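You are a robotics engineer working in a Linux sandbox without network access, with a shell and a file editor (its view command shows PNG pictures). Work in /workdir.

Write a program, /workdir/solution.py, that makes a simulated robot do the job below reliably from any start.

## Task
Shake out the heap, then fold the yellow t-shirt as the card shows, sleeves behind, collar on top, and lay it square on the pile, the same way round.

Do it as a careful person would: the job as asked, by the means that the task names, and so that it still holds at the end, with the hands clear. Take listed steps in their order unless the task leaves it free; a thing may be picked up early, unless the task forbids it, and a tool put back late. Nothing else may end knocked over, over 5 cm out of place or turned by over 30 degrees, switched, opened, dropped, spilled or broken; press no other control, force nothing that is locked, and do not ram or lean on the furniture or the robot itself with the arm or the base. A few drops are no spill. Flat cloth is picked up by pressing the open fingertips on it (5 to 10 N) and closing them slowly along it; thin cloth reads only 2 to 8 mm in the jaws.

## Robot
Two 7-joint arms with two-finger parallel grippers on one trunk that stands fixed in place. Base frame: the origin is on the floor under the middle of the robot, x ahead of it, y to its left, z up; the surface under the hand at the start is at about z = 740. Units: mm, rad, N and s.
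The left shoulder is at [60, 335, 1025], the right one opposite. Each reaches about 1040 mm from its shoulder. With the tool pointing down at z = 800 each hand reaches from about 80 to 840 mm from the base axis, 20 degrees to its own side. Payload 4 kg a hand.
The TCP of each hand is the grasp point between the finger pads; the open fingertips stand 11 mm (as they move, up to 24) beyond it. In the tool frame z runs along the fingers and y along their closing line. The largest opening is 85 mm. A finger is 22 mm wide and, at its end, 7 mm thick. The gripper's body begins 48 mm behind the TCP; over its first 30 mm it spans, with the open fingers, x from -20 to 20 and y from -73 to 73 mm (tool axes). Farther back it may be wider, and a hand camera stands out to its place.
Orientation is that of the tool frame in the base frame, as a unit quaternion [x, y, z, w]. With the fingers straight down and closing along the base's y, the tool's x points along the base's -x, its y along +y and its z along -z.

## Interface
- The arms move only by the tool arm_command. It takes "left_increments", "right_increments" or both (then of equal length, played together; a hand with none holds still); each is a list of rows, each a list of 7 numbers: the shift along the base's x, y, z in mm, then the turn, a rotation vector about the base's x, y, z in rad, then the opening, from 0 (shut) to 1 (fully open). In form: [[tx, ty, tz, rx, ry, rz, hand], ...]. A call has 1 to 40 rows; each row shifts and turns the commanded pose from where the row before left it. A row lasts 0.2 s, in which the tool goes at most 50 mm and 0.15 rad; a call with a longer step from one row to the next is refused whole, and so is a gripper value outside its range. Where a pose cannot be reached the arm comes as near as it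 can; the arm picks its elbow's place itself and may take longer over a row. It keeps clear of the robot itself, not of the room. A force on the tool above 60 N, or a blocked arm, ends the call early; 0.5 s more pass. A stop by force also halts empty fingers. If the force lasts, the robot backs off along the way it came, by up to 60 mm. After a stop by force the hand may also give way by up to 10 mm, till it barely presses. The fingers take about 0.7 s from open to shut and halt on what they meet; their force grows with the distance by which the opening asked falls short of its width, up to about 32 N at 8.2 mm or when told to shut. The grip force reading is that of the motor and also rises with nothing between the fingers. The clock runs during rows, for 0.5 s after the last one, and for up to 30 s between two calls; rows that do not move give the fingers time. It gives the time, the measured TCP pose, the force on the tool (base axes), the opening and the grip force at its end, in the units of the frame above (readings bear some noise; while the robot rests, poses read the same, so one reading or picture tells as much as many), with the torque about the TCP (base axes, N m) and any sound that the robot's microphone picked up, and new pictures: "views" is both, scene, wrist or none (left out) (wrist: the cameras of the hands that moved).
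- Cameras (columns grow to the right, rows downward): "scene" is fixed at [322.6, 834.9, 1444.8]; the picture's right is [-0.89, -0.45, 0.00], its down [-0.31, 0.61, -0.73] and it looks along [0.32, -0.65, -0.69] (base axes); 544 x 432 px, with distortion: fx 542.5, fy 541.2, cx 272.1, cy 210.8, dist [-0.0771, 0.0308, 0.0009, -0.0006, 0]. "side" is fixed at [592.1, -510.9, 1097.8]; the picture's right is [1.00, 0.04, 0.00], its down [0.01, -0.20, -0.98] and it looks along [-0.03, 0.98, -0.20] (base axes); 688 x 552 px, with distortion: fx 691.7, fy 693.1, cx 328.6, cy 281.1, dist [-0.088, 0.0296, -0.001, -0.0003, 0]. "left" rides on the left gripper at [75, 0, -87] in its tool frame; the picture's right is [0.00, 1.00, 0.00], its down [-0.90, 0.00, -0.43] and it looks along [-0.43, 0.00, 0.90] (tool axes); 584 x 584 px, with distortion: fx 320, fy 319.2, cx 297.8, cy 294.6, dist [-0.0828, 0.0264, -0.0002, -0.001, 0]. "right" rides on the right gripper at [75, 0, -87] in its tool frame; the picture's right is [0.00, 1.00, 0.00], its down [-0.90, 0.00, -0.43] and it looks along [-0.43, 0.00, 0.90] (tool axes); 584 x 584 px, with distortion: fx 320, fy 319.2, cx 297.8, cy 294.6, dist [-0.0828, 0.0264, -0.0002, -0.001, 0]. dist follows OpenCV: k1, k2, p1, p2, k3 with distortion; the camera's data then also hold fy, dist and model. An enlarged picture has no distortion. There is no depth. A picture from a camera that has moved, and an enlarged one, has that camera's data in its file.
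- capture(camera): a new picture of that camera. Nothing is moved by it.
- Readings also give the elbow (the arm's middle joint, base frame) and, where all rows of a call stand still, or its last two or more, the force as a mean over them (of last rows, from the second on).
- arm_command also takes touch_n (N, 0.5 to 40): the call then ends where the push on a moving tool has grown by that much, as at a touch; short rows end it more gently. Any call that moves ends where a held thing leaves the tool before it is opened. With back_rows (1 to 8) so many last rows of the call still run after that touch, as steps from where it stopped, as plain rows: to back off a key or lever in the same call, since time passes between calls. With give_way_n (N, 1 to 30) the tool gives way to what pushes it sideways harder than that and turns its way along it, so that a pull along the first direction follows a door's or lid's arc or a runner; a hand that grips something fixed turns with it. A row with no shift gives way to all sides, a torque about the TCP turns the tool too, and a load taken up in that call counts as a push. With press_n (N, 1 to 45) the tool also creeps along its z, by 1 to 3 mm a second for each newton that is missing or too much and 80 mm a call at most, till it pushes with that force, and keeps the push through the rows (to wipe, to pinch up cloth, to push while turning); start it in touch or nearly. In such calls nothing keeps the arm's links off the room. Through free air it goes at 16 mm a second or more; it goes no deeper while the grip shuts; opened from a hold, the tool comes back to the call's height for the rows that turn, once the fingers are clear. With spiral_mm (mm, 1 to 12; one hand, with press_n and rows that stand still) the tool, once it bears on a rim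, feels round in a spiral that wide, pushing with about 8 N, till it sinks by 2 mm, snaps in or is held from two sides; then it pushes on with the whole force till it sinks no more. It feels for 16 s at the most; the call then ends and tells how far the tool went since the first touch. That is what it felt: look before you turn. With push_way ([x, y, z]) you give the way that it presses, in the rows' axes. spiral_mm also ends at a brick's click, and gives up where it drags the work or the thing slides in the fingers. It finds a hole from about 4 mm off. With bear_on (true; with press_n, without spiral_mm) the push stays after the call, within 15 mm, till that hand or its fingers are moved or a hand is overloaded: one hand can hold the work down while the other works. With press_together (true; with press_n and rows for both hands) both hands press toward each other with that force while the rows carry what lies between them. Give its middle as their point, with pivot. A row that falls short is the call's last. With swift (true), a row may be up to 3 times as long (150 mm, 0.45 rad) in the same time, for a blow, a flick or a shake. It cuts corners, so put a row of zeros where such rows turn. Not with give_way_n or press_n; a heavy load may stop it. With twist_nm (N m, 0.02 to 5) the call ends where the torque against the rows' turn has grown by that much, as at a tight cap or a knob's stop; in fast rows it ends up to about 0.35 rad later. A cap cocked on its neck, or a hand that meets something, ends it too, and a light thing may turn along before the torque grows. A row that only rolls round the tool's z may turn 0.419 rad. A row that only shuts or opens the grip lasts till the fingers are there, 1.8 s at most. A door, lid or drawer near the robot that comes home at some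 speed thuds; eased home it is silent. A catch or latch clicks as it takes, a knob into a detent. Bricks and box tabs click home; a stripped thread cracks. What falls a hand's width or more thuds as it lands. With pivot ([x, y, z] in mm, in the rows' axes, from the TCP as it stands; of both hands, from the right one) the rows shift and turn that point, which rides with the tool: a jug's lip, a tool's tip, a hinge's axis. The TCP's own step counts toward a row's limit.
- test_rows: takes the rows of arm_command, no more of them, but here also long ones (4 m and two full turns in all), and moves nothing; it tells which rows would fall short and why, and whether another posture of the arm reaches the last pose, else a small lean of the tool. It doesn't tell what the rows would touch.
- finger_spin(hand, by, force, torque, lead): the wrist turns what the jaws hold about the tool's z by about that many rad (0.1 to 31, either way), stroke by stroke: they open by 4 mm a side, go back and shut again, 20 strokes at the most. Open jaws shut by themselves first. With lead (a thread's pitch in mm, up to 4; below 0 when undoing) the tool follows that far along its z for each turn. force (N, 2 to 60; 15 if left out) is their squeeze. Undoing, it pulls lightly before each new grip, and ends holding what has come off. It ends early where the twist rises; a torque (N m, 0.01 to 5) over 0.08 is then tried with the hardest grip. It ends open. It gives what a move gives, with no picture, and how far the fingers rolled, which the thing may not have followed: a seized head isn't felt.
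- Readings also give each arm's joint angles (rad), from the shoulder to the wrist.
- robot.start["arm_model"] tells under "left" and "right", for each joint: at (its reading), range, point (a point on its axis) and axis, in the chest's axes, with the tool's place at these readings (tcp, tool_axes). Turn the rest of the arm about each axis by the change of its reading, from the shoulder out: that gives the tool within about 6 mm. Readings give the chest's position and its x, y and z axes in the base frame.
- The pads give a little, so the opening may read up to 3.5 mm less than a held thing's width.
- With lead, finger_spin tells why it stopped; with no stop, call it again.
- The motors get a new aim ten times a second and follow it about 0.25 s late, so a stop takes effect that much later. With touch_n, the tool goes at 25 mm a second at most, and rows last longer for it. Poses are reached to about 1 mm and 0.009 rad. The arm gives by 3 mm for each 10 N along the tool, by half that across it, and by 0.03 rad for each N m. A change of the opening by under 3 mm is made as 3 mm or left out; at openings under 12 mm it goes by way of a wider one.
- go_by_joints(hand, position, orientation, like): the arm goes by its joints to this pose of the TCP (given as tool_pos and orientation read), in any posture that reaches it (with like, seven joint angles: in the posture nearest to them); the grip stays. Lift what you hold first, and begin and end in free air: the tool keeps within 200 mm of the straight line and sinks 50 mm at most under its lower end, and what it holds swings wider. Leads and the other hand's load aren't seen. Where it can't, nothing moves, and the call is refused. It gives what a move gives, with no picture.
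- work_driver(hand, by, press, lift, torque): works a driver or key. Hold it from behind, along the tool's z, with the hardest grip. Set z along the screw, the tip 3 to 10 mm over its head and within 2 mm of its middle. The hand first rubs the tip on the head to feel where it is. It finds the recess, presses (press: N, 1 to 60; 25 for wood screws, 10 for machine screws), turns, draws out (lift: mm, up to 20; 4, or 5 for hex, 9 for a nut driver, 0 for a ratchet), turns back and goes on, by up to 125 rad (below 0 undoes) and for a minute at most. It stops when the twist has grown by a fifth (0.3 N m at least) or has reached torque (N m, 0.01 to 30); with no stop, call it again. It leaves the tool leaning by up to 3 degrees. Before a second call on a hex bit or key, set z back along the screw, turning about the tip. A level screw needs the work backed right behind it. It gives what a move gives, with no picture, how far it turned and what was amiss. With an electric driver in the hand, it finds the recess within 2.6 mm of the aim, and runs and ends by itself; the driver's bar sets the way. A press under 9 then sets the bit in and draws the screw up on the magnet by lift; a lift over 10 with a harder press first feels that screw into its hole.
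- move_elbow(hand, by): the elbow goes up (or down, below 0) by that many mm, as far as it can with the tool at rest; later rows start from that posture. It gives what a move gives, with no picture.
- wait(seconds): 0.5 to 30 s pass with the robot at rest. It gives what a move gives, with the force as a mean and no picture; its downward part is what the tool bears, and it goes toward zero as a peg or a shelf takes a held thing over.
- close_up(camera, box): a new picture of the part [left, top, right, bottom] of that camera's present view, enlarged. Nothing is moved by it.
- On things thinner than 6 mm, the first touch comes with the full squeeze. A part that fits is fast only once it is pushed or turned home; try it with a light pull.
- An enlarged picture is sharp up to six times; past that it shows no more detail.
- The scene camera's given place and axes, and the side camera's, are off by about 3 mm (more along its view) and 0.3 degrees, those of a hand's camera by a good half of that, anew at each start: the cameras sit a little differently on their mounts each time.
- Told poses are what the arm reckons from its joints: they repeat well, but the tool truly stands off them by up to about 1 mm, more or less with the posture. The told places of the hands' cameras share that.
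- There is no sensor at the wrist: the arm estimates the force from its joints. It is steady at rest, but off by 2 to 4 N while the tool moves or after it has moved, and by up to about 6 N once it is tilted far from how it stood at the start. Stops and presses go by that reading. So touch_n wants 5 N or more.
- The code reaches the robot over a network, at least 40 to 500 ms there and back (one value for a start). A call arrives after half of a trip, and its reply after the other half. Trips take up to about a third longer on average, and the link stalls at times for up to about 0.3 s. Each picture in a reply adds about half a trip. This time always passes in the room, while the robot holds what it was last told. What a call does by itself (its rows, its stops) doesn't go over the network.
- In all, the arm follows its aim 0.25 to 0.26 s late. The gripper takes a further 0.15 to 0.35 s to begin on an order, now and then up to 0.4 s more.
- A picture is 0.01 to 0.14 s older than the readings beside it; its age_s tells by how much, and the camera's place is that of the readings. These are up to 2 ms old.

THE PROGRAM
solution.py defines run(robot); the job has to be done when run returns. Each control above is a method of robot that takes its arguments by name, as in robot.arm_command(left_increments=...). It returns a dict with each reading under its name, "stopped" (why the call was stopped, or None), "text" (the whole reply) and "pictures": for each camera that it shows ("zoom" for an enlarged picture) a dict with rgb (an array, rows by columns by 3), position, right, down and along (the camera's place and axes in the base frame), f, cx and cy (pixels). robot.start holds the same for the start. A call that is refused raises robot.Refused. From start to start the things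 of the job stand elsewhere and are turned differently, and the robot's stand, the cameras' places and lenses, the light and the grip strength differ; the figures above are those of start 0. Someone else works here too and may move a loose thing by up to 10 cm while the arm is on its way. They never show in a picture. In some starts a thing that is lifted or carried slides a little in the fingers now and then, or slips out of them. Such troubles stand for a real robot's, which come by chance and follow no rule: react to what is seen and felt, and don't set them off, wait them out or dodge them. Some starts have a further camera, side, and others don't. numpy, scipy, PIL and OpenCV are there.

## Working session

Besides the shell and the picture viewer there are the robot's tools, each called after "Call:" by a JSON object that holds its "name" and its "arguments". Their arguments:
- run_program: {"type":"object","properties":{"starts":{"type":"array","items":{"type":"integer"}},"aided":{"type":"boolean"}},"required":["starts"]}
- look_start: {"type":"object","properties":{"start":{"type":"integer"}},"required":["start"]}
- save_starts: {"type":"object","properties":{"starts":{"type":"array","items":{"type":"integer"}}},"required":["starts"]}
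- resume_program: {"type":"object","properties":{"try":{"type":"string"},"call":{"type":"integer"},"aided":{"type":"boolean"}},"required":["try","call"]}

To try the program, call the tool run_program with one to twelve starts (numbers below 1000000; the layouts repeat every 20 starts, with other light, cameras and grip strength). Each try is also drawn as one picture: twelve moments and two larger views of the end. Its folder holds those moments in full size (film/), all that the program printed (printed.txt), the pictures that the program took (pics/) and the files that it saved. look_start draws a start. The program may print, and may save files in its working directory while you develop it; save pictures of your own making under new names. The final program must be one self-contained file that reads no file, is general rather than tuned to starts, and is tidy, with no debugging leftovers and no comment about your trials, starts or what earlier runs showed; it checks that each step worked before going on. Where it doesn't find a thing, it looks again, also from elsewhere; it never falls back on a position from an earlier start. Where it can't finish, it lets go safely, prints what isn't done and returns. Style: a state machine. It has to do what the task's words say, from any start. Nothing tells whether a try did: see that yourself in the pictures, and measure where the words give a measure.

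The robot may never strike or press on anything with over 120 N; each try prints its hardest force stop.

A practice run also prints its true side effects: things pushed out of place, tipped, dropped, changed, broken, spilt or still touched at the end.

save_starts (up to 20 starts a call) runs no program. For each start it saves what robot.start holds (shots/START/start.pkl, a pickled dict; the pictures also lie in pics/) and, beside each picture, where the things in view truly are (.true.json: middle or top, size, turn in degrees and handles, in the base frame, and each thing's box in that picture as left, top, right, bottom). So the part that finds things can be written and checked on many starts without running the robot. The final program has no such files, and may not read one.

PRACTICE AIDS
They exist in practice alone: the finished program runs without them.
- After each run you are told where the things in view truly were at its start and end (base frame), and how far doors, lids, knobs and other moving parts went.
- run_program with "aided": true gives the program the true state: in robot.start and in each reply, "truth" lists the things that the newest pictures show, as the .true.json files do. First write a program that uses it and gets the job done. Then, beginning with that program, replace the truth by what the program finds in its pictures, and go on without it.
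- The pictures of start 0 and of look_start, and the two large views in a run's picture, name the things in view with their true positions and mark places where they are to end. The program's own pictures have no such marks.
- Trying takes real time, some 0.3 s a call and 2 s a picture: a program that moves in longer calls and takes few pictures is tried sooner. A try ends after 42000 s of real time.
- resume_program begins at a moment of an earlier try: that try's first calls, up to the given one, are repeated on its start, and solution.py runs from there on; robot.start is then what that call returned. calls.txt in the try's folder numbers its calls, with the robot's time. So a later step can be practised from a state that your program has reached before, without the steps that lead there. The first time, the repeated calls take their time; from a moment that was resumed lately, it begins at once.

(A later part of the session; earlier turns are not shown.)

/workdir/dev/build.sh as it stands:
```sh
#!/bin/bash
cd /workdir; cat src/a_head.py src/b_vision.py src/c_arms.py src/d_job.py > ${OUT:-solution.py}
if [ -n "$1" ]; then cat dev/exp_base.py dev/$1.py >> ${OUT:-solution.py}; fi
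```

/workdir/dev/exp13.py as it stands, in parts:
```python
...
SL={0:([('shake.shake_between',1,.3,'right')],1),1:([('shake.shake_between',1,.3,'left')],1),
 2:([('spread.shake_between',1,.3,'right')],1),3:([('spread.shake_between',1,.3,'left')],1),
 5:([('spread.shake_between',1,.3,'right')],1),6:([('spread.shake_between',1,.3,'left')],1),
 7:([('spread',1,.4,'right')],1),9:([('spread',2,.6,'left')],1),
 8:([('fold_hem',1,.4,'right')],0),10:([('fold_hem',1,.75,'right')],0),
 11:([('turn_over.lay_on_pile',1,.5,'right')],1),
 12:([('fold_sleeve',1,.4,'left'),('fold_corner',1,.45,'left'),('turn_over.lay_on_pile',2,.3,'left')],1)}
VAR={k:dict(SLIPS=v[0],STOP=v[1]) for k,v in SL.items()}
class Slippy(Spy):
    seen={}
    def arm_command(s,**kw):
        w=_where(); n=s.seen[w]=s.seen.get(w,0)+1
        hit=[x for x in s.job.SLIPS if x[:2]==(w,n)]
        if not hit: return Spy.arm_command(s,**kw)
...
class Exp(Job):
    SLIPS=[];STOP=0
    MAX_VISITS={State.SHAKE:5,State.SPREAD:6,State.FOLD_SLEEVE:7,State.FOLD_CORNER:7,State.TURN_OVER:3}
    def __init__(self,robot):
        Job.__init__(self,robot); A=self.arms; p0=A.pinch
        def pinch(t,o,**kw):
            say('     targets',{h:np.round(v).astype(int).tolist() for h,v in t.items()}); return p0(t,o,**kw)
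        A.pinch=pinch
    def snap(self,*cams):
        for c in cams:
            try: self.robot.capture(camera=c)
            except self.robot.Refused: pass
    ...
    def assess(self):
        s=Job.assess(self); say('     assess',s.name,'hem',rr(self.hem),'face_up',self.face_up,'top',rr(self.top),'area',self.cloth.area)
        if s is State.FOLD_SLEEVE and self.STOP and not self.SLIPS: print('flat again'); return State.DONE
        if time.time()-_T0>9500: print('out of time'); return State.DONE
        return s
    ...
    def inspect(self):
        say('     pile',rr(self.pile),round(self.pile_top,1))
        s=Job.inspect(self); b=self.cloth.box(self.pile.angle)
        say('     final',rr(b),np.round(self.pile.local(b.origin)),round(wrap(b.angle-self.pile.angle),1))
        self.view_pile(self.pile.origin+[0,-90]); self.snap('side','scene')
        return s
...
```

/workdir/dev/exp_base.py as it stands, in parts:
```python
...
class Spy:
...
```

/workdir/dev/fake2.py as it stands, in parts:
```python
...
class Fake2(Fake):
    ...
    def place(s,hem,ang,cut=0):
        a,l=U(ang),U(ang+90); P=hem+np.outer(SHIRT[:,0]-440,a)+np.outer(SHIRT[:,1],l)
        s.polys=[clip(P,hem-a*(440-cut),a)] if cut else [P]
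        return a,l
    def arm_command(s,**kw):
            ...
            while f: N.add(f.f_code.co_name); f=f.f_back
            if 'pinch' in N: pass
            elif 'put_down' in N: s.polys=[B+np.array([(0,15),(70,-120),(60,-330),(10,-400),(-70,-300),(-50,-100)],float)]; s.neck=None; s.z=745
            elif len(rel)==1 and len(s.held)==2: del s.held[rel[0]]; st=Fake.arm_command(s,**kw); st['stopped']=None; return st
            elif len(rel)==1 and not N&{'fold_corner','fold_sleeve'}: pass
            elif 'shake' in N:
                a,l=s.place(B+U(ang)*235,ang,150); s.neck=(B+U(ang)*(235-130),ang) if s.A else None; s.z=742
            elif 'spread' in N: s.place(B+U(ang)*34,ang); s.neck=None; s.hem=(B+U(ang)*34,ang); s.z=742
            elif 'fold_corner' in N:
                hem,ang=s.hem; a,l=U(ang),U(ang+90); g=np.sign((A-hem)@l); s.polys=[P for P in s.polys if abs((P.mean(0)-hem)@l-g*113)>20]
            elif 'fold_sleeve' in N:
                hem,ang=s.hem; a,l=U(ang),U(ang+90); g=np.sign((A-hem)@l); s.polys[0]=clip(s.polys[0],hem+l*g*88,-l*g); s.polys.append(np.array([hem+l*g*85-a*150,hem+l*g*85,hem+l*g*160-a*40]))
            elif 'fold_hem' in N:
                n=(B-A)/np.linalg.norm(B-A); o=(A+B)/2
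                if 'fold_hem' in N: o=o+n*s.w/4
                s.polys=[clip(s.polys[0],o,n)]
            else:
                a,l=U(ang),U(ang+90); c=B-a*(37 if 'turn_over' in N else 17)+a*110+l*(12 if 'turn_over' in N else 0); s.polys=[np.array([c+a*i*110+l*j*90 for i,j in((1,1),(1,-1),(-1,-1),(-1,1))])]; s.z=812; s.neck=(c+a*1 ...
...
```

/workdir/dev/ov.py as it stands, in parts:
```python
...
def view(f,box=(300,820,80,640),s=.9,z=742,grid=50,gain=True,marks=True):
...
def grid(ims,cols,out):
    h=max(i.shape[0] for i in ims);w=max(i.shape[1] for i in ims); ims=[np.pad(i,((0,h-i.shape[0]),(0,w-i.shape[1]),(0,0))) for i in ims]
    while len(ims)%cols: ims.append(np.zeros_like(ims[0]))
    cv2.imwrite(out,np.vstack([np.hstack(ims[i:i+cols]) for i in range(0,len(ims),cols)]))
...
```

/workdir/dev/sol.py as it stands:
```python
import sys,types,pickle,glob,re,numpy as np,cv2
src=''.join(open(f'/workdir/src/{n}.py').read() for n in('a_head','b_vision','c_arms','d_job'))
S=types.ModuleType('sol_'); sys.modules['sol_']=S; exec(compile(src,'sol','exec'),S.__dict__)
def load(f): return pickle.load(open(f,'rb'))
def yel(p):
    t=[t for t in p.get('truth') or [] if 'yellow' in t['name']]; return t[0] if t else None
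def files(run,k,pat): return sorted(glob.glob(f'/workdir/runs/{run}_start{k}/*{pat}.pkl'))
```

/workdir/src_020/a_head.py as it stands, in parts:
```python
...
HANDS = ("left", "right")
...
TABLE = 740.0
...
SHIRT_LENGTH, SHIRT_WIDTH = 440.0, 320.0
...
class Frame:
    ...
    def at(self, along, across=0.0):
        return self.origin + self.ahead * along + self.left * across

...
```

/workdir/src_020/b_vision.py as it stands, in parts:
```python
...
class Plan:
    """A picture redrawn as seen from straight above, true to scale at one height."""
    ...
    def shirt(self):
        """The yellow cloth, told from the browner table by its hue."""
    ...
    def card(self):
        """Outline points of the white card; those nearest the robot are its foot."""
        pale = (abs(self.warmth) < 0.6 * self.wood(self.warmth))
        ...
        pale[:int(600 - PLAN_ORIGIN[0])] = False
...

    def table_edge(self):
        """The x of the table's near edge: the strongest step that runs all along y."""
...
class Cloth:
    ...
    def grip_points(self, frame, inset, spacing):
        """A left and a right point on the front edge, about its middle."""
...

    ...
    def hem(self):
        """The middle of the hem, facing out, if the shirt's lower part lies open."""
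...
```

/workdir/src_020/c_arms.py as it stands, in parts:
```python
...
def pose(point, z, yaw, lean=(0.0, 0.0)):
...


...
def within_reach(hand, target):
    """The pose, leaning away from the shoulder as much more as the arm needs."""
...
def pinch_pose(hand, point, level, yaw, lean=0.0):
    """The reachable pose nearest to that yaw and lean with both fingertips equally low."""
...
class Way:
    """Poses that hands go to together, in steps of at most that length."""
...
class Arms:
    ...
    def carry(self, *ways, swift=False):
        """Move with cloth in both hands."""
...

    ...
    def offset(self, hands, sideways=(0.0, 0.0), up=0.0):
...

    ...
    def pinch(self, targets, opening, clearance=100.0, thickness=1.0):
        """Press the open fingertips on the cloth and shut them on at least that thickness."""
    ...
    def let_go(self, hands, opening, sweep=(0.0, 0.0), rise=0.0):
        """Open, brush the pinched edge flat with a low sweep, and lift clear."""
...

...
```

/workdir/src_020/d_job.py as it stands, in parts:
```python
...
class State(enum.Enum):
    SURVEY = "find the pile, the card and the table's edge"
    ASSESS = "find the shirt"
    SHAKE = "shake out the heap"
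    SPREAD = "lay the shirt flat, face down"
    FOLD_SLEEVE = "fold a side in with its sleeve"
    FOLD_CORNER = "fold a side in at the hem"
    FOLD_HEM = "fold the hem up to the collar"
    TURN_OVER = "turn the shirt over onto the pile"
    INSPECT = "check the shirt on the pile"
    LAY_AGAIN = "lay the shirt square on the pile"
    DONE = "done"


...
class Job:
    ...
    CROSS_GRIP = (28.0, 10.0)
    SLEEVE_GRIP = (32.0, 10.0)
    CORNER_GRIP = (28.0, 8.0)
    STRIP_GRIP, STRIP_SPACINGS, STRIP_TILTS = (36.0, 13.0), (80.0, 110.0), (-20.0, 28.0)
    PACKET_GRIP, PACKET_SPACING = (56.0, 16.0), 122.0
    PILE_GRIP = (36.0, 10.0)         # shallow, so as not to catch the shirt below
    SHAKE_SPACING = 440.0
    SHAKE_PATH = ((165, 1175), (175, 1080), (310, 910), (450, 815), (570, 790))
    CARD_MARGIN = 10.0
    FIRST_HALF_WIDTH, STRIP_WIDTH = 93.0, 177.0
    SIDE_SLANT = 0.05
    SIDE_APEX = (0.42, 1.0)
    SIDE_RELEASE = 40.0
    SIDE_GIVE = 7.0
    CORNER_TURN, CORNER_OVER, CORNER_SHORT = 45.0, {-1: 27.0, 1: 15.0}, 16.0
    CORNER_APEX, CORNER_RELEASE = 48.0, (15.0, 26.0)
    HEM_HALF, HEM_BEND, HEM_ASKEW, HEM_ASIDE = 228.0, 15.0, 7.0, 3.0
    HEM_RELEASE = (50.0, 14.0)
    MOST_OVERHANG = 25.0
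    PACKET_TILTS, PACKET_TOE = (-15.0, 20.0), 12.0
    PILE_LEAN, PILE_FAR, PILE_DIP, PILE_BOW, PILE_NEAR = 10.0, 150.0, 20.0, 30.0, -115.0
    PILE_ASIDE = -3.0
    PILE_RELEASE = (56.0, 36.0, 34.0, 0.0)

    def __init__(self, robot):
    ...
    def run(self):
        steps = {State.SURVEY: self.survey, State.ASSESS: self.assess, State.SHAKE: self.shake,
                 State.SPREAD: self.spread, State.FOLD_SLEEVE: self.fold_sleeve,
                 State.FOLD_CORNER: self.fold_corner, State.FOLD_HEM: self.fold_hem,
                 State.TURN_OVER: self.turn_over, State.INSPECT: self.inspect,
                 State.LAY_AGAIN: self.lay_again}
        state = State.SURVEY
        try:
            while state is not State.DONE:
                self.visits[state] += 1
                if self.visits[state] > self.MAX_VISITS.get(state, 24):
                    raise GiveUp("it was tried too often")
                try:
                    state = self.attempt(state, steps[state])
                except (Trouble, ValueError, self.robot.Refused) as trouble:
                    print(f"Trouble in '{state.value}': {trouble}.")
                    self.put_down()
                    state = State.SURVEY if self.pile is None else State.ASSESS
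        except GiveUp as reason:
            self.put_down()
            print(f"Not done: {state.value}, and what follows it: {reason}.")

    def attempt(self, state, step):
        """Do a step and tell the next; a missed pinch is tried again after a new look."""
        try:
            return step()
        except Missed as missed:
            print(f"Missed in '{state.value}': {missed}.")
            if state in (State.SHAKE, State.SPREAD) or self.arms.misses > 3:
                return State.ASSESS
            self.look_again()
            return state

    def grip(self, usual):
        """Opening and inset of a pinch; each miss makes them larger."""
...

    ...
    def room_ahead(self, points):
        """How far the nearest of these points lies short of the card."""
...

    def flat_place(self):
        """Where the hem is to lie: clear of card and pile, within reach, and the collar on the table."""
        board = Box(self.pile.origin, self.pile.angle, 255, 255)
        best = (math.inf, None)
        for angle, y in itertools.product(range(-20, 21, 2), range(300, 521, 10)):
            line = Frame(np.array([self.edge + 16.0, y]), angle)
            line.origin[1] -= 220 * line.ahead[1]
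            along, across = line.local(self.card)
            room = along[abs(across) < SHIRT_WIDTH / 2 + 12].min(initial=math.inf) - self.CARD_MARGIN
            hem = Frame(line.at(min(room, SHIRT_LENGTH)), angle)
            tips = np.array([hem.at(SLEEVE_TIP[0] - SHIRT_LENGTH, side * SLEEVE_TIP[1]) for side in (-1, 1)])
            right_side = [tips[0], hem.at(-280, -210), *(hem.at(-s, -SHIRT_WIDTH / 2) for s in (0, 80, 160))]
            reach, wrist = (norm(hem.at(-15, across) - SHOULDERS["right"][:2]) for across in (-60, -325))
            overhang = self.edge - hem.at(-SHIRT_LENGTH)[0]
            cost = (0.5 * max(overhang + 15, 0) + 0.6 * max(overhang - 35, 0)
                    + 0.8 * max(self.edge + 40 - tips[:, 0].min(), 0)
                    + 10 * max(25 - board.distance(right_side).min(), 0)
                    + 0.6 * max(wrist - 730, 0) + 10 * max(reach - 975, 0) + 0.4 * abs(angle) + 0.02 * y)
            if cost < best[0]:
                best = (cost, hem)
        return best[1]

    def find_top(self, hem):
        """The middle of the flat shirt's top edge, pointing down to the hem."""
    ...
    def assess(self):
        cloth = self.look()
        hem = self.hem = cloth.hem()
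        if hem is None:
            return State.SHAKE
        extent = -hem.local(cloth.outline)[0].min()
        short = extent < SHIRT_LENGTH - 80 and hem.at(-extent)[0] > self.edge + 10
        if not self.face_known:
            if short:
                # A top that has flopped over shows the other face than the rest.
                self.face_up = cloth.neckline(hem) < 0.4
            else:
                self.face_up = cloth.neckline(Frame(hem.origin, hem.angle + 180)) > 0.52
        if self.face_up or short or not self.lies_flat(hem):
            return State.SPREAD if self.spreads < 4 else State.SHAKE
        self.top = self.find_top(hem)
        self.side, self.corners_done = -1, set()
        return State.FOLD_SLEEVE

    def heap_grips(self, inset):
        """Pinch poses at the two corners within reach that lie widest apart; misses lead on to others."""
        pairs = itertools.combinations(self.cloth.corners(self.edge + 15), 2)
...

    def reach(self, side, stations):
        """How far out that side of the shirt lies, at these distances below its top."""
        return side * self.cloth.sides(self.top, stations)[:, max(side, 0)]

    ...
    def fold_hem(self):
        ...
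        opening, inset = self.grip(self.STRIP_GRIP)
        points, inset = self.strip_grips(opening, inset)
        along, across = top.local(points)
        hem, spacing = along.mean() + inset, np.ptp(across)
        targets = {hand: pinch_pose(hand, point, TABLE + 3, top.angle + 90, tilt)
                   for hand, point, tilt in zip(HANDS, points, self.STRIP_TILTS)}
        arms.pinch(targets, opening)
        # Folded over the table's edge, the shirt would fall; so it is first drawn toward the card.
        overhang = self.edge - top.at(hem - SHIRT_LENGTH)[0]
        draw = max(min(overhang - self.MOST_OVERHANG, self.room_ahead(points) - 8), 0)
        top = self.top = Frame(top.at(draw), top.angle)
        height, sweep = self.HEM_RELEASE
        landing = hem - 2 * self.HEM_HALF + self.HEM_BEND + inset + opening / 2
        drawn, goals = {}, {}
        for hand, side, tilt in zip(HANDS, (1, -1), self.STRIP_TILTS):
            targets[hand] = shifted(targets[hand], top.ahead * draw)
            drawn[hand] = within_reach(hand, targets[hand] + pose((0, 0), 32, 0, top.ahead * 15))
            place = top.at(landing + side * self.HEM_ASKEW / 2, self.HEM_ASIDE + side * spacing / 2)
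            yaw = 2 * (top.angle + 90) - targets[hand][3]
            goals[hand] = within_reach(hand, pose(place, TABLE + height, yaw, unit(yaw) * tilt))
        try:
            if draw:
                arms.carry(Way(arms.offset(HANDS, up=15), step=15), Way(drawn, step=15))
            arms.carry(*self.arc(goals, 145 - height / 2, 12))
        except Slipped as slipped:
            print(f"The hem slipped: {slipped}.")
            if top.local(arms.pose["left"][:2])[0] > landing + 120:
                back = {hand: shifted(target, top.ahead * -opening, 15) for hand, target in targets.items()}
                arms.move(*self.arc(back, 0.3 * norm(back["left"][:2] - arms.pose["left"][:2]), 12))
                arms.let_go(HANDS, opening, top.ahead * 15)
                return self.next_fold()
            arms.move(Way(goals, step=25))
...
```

```bash
cd /workdir; for k in 0 1 2 3 5 6 7 9; do echo "== $k: $(grep -E '^     (assess|FORCED)' runs/017_start$k/log.txt | sed -E 's/^ +assess ([A-Z_]+).*/\1/; s/^ +FORCED.*/(drop)/' | tr '\n' ' ') | $(tail -1 runs/017_start$k/printed.txt | cut -c1-60)"; done; cd dev; python3 - <<'EOF'
from sol import *
import ov,os
ims=[]
for k in (0,1,2,3,5,6):
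    fs=sorted(glob.glob(f'/workdir/runs/017_start{k}/*assess_leftzoom.pkl'))[1:8]
    row=[ov.view(f,(320,800,130,700),.5,742,100) for f in fs]
    ims+=row+[np.zeros_like(row[0])]*(7-len(row))
ov.grid(ims,7,'../out/a.png')
EOF
```

```text
== 0: SHAKE (drop) SHAKE SPREAD SPREAD SPREAD SPREAD SHAKE SHAKE SHAKE SHAKE  | out of time
== 1: SHAKE (drop) SHAKE SPREAD SPREAD SPREAD SPREAD FOLD_SLEEVE  | flat again
== 2: SHAKE SPREAD (drop) SHAKE SPREAD SHAKE SPREAD SPREAD SPREAD SPREAD SHAKE  | out of time
== 3: SHAKE SPREAD (drop) SHAKE SPREAD SHAKE SHAKE SHAKE SHAKE  | Not done: shake out the heap, and what follows it: it was tr
== 5: SHAKE SPREAD (drop) SHAKE FOLD_SLEEVE  | flat again
== 6: SHAKE SPREAD (drop) SHAKE SHAKE SHAKE SHAKE SHAKE  | Not done: shake out the heap, and what follows it: it was tr
== 7: SHAKE SPREAD (drop) SPREAD SPREAD SPREAD SHAKE SHAKE SHAKE SPREAD SPREAD SPREAD  | Not done: lay the shirt flat, face down, and what follows it
== 9: SHAKE SPREAD (drop) SPREAD SPREAD SPREAD SHAKE SPREAD SPREAD SPREAD  | Not done: lay the shirt flat, face down, and what follows it
```

View /workdir/out/a.png

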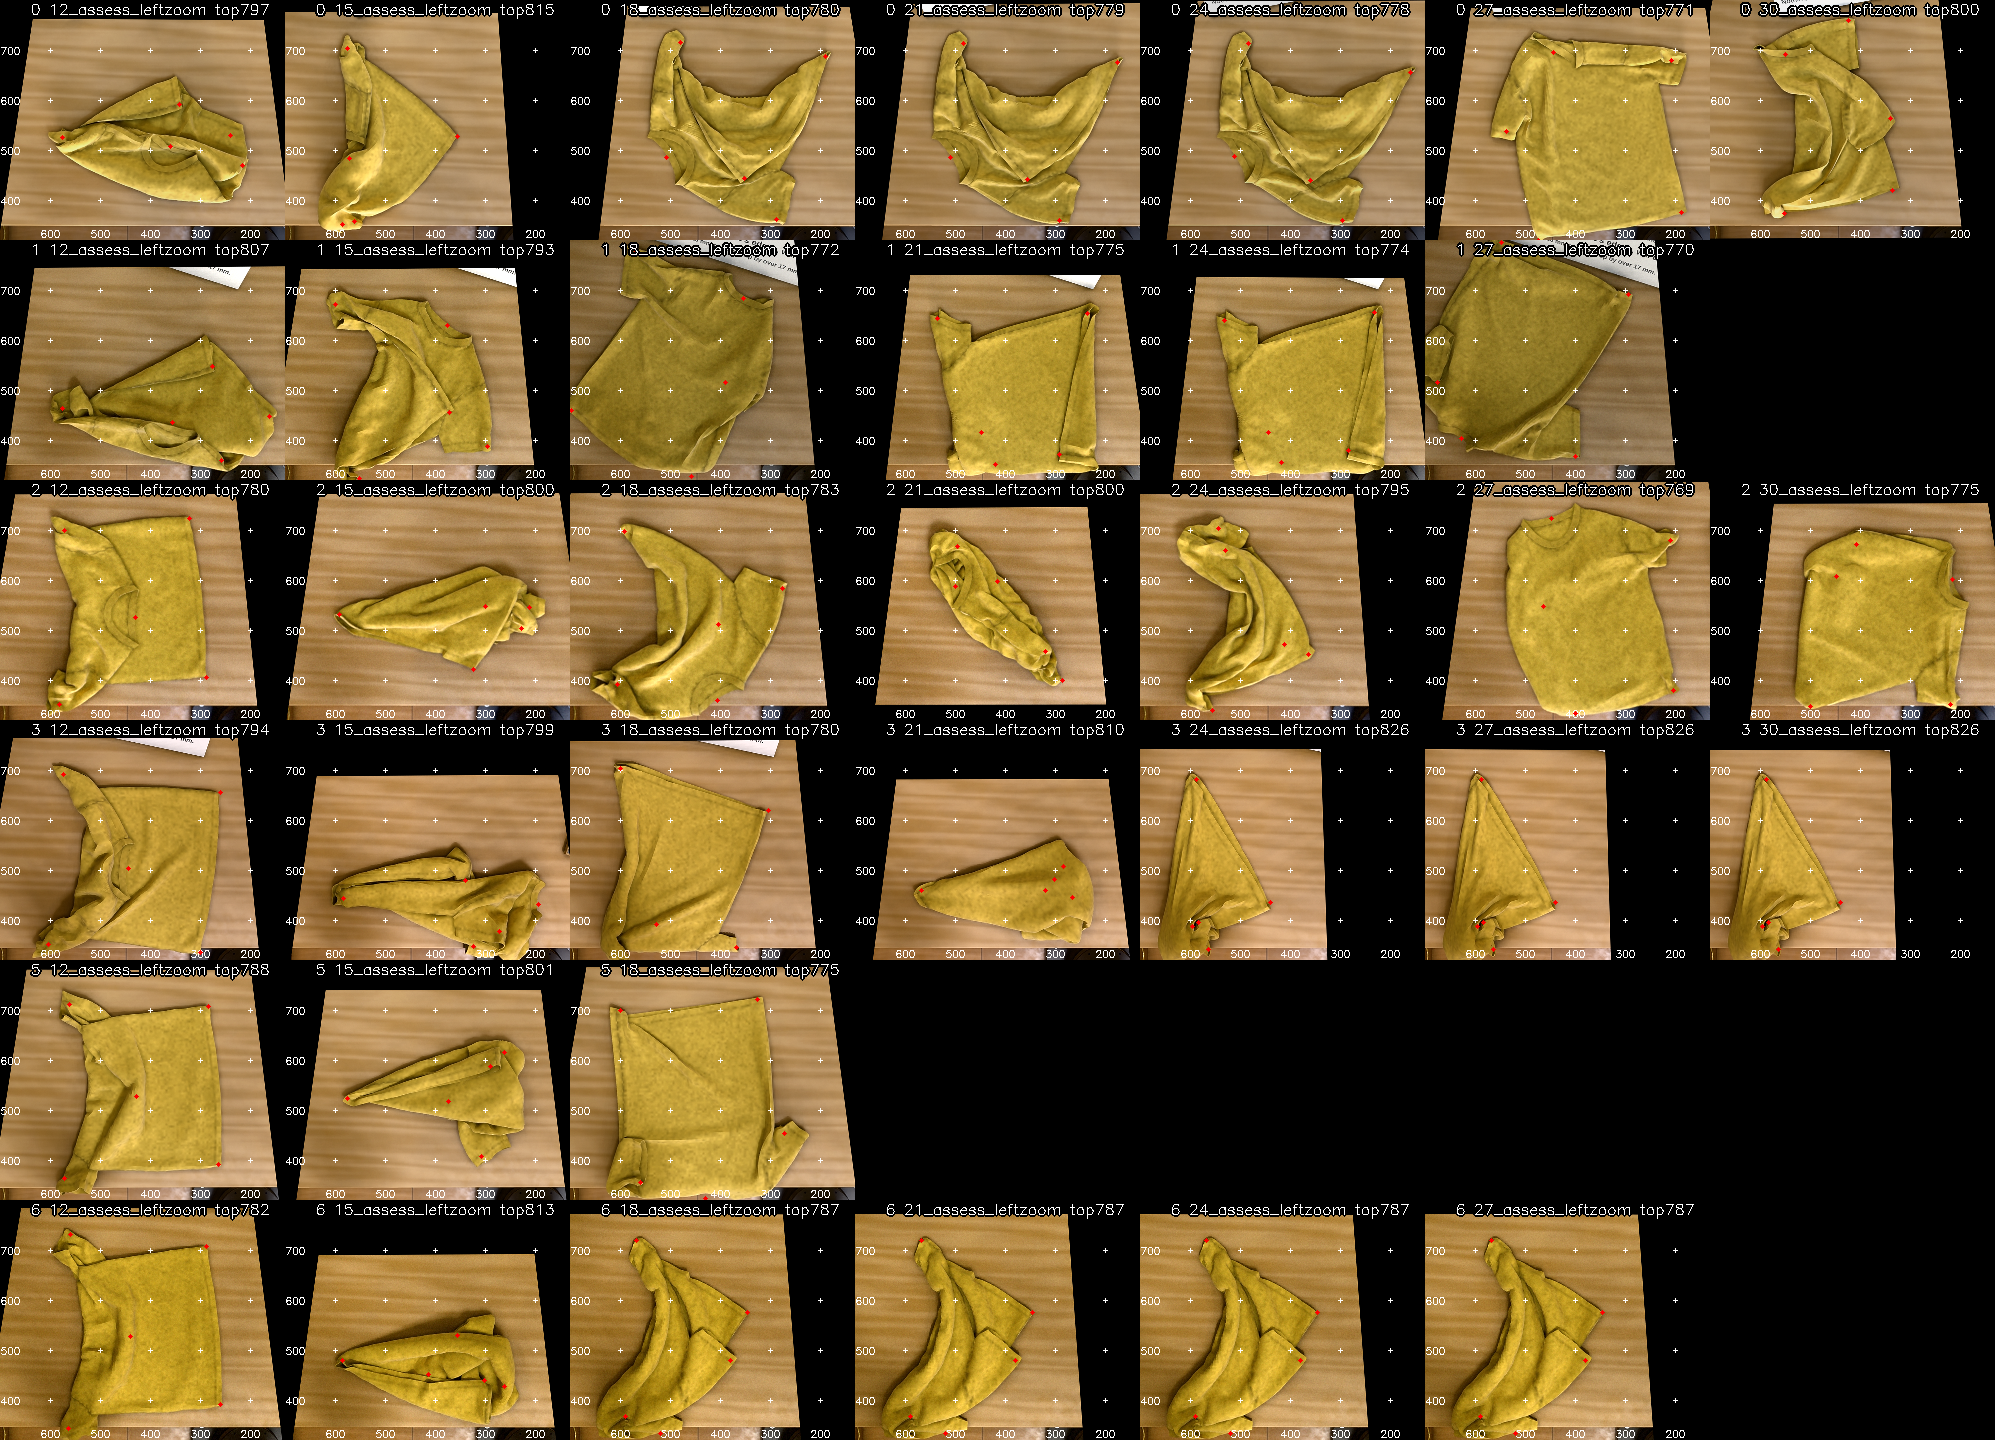

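```bash
cd /workdir; python3 - <<'EOF'
p='src/d_job.py'; s=open(p).read()
def rep(a,b):
    global s
    assert s.count(a)==1,(s.count(a),a); s=s.replace(a,b)
rep('''    FOLD_SLEEVE = "fold''','''    DRAW_UP = "draw the sleeves onto the table"
    FOLD_SLEEVE = "fold''')
rep('''                 State.SPREAD: self.spread, State.FOLD_SLEEVE: self.fold_sleeve,
''','''                 State.SPREAD: self.spread, State.DRAW_UP: self.draw_up, State.FOLD_SLEEVE: self.fold_sleeve,
''')
rep("if state in (State.SHAKE, State.SPREAD) or","if state in (State.SHAKE, State.SPREAD, State.DRAW_UP) or")
rep("HEM_ASKEW, HEM_ASIDE = 228.0, 15.0, 7.0, 3.0","HEM_ASKEW, HEM_ASIDE = 228.0, 15.0, 7.0, 9.0")
rep('''    CARD_MARGIN = 10.0
''','''    CARD_MARGIN = 10.0
    DRAW_SPACING, SLEEVES_OVERHANG = 170.0, 65.0
''')
rep('''        self.side, self.corners_done = -1, set()
        return State.FOLD_SLEEVE
''','''        self.side, self.corners_done = -1, set()
        if self.overhang(hem.origin) > self.SLEEVES_OVERHANG and self.draw_grips()[1] > 25:
            return State.DRAW_UP
        return State.FOLD_SLEEVE
''')
rep('''    def flat_place(self):''','''    def overhang(self, hem):
        """How far the collar hangs over the table's edge when the hem lies at that point."""
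        return self.edge - (hem - self.top.ahead * SHIRT_LENGTH)[0]

    def flat_place(self):''')
rep('''    def reach(self, side, stations):''','''    def draw_grips(self):
        """Two points on the flat shirt's hem, and how far they can be drawn toward the card."""
        points = self.cloth.grip_points(self.hem, self.grip(self.STRIP_GRIP)[1], self.DRAW_SPACING)
        return points, min(self.overhang(self.hem.origin) - self.MOST_OVERHANG, self.room_ahead(points) - 24)

    def draw(self, distance, height):
        """Pull the held hem along at that height, the hands leaning back from the card."""
        arms, ahead = self.arms, self.top.ahead
        drawn = {hand: within_reach(hand, arms.pose[hand] + pose(ahead * distance, height, 0, ahead * 15))
                 for hand in HANDS}
        arms.carry(Way(arms.offset(HANDS, up=10), step=15), Way(drawn, step=15))

    def draw_up(self):
        opening, _ = self.grip(self.STRIP_GRIP)
        points, distance = self.draw_grips()
        self.arms.pinch({hand: pinch_pose(hand, point, TABLE, self.hem.angle + 90)
                         for hand, point in zip(HANDS, points)}, opening)
        with contextlib.suppress(Slipped):
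            self.draw(distance, 12)
        self.arms.let_go(HANDS, 28)
        return State.ASSESS

    def reach(self, side, stations):''')
rep('''        overhang = self.edge - top.at(hem - SHIRT_LENGTH)[0]
        draw = max(min(overhang - self.MOST_OVERHANG, self.room_ahead(points) - 8), 0)
''','''        draw = max(min(self.overhang(top.at(hem)) - self.MOST_OVERHANG, self.room_ahead(points) - 8), 0)
''')
rep("        drawn, goals = {}, {}\n","        goals = {}\n")
rep('''            drawn[hand] = within_reach(hand, targets[hand] + pose((0, 0), 32, 0, top.ahead * 15))
''','')
rep('''                arms.carry(Way(arms.offset(HANDS, up=15), step=15), Way(drawn, step=15))
            arms.carry(*self.arc''','''                self.draw(draw, 25)
            arms.carry(*self.arc''')
open(p,'w').write(s)
EOF
cd dev; python3 - <<'EOF'
from sol import *
for run,k in (('020',179),('020',159),('016',124),('020',164),('020',158),('016',131)):
    j=S.Job.__new__(S.Job); j.arms=types.SimpleNamespace(misses=0); d=f'/workdir/runs/{run}_start{k}'
    P=S.Plan(load(d+'/01_survey_left.pkl'),740); j.card=P.card(); j.edge=P.table_edge()
    j.cloth=S.Plan(load(d+'/15_assess_leftzoom.pkl'),742).shirt(); j.hem=j.cloth.hem(); j.top=j.find_top(j.hem)
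    print(k,round(j.overhang(j.hem.origin)),j.draw_grips())
EOF
```

```text
179 108 ([array([672.00713803, 441.98422226]), array([662.02298375, 272.27593907])], np.float64(47.99286196618493))
159 92 ([array([682.8957494 , 450.18727097]), array([684.04325166, 280.18737492])], np.float64(32.104250599294346))
124 85 ([array([683.00257244, 460.2199459 ]), array([685.08206269, 290.23257238])], np.float64(31.997427556782213))
164 70 ([array([701.93040739, 466.80925739]), array([705.11184501, 296.83883591])], np.float64(18.069592607317986))
158 51 ([array([730.21902493, 407.70578314]), array([713.49094212, 238.53024094])], np.float64(25.753682150091834))
131 53 ([array([727.44444185, 413.66661149]), array([715.01157054, 244.12109753])], np.float64(24.555558151889045))
```

```bash
cd /workdir; python3 - <<'EOF'
s=open('dev/exp13.py').read()
s=s.replace("VAR={k:dict(SLIPS=v[0],STOP=v[1]) for k,v in SL.items()}","""VAR={k:dict(SLIPS=v[0],STOP=v[1]) for k,v in SL.items()}
_keep=Spy.keep
def keep(s,r,key,name):
    if key=='zoom': return _keep(s,r,key,name)
    s.calls+=1; return r
Spy.keep=keep""")
s=s.replace("    MAX_VISITS={State.SHAKE:5,State.SPREAD:6,State.FOLD_SLEEVE:7,State.FOLD_CORNER:7,State.TURN_OVER:3}\n","")
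s=s.replace("if s is State.FOLD_SLEEVE and self.STOP","if s in(State.FOLD_SLEEVE,State.DRAW_UP) and self.STOP").replace(">9500",">8500").replace("; self.snap('side','scene')","")
open('dev/exp15.py','w').write(s)
EOF
dev/build.sh exp15; python3 dev/fake2.py 19 4 0 2 2>&1 | grep -v -E "gap|j2|sing|go_by" | cut -c1-160 | head -40; grep -E "assess|draw" /tmp/dry/19/log.txt | cut -c1-150 | head -20
```

```text
== 19
Not done: lay the shirt flat, face down, and what follows it: it was tried too often.
   time 742 calls 280 pile (array([552.,  -5.]), -7.0)
== 4
The shirt is 178 x 218 mm, 11 mm and 1 degrees off the pile.
   time 143 calls 59 pile (array([536.,  -6.]), -7.0)
== 0
Trouble in 'shake out the heap': forced (right hand): the held thing left the tool.
flat again
   time 82 calls 35 pile (array([511., -29.]), -2.0)
== 2
Trouble in 'lay the shirt flat, face down': forced (right hand): the held thing left the tool.
flat again
   time 105 calls 42 pile (array([613.,  -4.]), 10.0)
[assess.look] #11 t=10 real=2 l:[492,390,1200] F[0,0,0] w85.0 g0 J[-0.4,0.2,0.3,1.5,-0.1,1.5,-2.4] r:[470,-150,1020] F[0,0,0] w85.0 g0 J[0.9,0.4,0.1,1
     assess SHAKE hem None face_up False top None area 25307.0
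[assess.look] #24 t=35 real=3 l:[492,390,1200] F[0,0,0] w85.0 g0 J[-0.4,0.2,0.3,1.5,-0.1,1.5,-2.4] r:[470,-150,1020] F[0,0,0] w85.0 g0 J[0.9,0.4,0.1,1
     assess SPREAD hem ([519, 334], -90.0) face_up True top None area 96524.0
[assess.look] #34 t=58 real=4 l:[492,390,1200] F[0,0,0] w85.0 g0 J[-0.4,0.2,0.3,1.5,-0.1,1.5,-2.4] r:[470,-150,1020] F[0,0,0] w85.0 g0 J[0.9,0.4,0.1,1
     assess DRAW_UP hem ([690, 371], 0.0) face_up False top ([255, 370], 0.0) area 152949.0
[draw_up.pinch] #38 t=62 real=5 l:[677,455,748] F[0,0,0] w36.0 g0 J[-0.4,0.2,0.3,1.5,-0.1,1.5,-2.4] r:[677,285,754] F[0,0,0] w36.0 g0 J[0.9,0.4,0.1,1.
[draw_up.pinch] #39 t=64 real=5 l:[677,455,748] F[0,0,0] w5.0 g0 J[-0.4,0.2,0.3,1.5,-0.1,1.5,-2.4] r:[677,285,754] F[0,0,0] w5.0 g0 J[0.9,0.4,0.1,1.3,
[draw_up.draw] #40 t=65 real=5 l:[703,455,760] F[0,0,0] w5.0 g0 J[-0.4,0.2,0.3,1.5,-0.1,1.5,-2.4] r:[703,285,766] F[0,0,0] w5.0 g0 J[0.9,0.4,0.1,1.3,-
[draw_up.let_go] #41 t=66 real=5 l:[703,455,860] F[0,0,0] w28.0 g0 J[-0.4,0.2,0.3,1.5,-0.1,1.5,-2.4] r:[703,285,866] F[0,0,0] w28.0 g0 J[0.9,0.4,0.1,1
[assess.look] #42 t=69 real=5 l:[492,390,1200] F[0,0,0] w85.0 g0 J[-0.4,0.2,0.3,1.5,-0.1,1.5,-2.4] r:[470,-150,1020] F[0,0,0] w85.0 g0 J[0.9,0.4,0.1,1
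     assess SHAKE hem None face_up False top ([255, 370], 0.0) area 24030.0
[assess.look] #55 t=94 real=6 l:[492,390,1200] F[0,0,0] w85.0 g0 J[-0.4,0.2,0.3,1.5,-0.1,1.5,-2.4] r:[470,-150,1020] F[0,0,0] w85.0 g0 J[0.9,0.4,0.1,1
     assess SPREAD hem ([519, 334], -90.0) face_up True top ([255, 370], 0.0) area 96529.0
[assess.look] #65 t=117 real=7 l:[492,390,1200] F[0,0,0] w85.0 g0 J[-0.4,0.2,0.3,1.5,-0.1,1.5,-2.4] r:[470,-150,1020] F[0,0,0] w85.0 g0 J[0.9,0.4,0.1,
     assess DRAW_UP hem ([690, 369], -0.0) face_up False top ([255, 370], -0.0) area 152953.0
[draw_up.pinch] #69 t=121 real=8 l:[677,455,748] F[0,0,0] w36.0 g0 J[-0.4,0.2,0.3,1.5,-0.1,1.5,-2.4] r:[677,285,754] F[0,0,0] w36.0 g0 J[0.9,0.4,0.1,1
[draw_up.pinch] #70 t=122 real=8 l:[677,455,748] F[0,0,0] w5.0 g0 J[-0.4,0.2,0.3,1.5,-0.1,1.5,-2.4] r:[677,285,754] F[0,0,0] w5.0 g0 J[0.9,0.4,0.1,1.3
[draw_up.draw] #71 t=124 real=8 l:[703,455,760] F[0,0,0] w5.0 g0 J[-0.4,0.2,0.3,1.5,-0.1,1.5,-2.4] r:[703,285,766] F[0,0,0] w5.0 g0 J[0.9,0.4,0.1,1.3,
[draw_up.let_go] #72 t=125 real=8 l:[703,455,860] F[0,0,0] w28.0 g0 J[-0.4,0.2,0.3,1.5,-0.1,1.5,-2.4] r:[703,285,866] F[0,0,0] w28.0 g0 J[0.9,0.4,0.1,
```

```bash
cd /workdir; python3 - <<'EOF'
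p='src/d_job.py'; s=open(p).read()
a='''        if self.overhang(hem.origin) > self.SLEEVES_OVERHANG and self.draw_grips()[1] > 25:
'''
b='''        if (self.overhang(hem.origin) > self.SLEEVES_OVERHANG and self.draw_grips()[1] > 25
                and self.visits[State.DRAW_UP] <= self.visits[State.SPREAD]):
'''
assert a in s; open(p,'w').write(s.replace(a,b))
p='dev/fake2.py'; s=open(p).read()
s=s.replace("            elif 'fold_corner' in N:\n","            elif 'draw_up' in N: s.hem=(s.hem[0]+B-A,s.hem[1]); s.place(*s.hem)\n            elif 'fold_corner' in N:\n"); open(p,'w').write(s)
EOF
dev/build.sh exp15; python3 dev/fake2.py 19 4 2>&1 | grep -v -E "gap|j2|sing|go_by" | cut -c1-160; cp -r src src_021
```

```text
== 19
The shirt is 178 x 217 mm, 11 mm and 1 degrees off the pile.
   time 157 calls 64 pile (array([552.,  -5.]), -7.0)
== 4
The shirt is 179 x 218 mm, 11 mm and 1 degrees off the pile.
   time 144 calls 59 pile (array([536.,  -6.]), -7.0)
```

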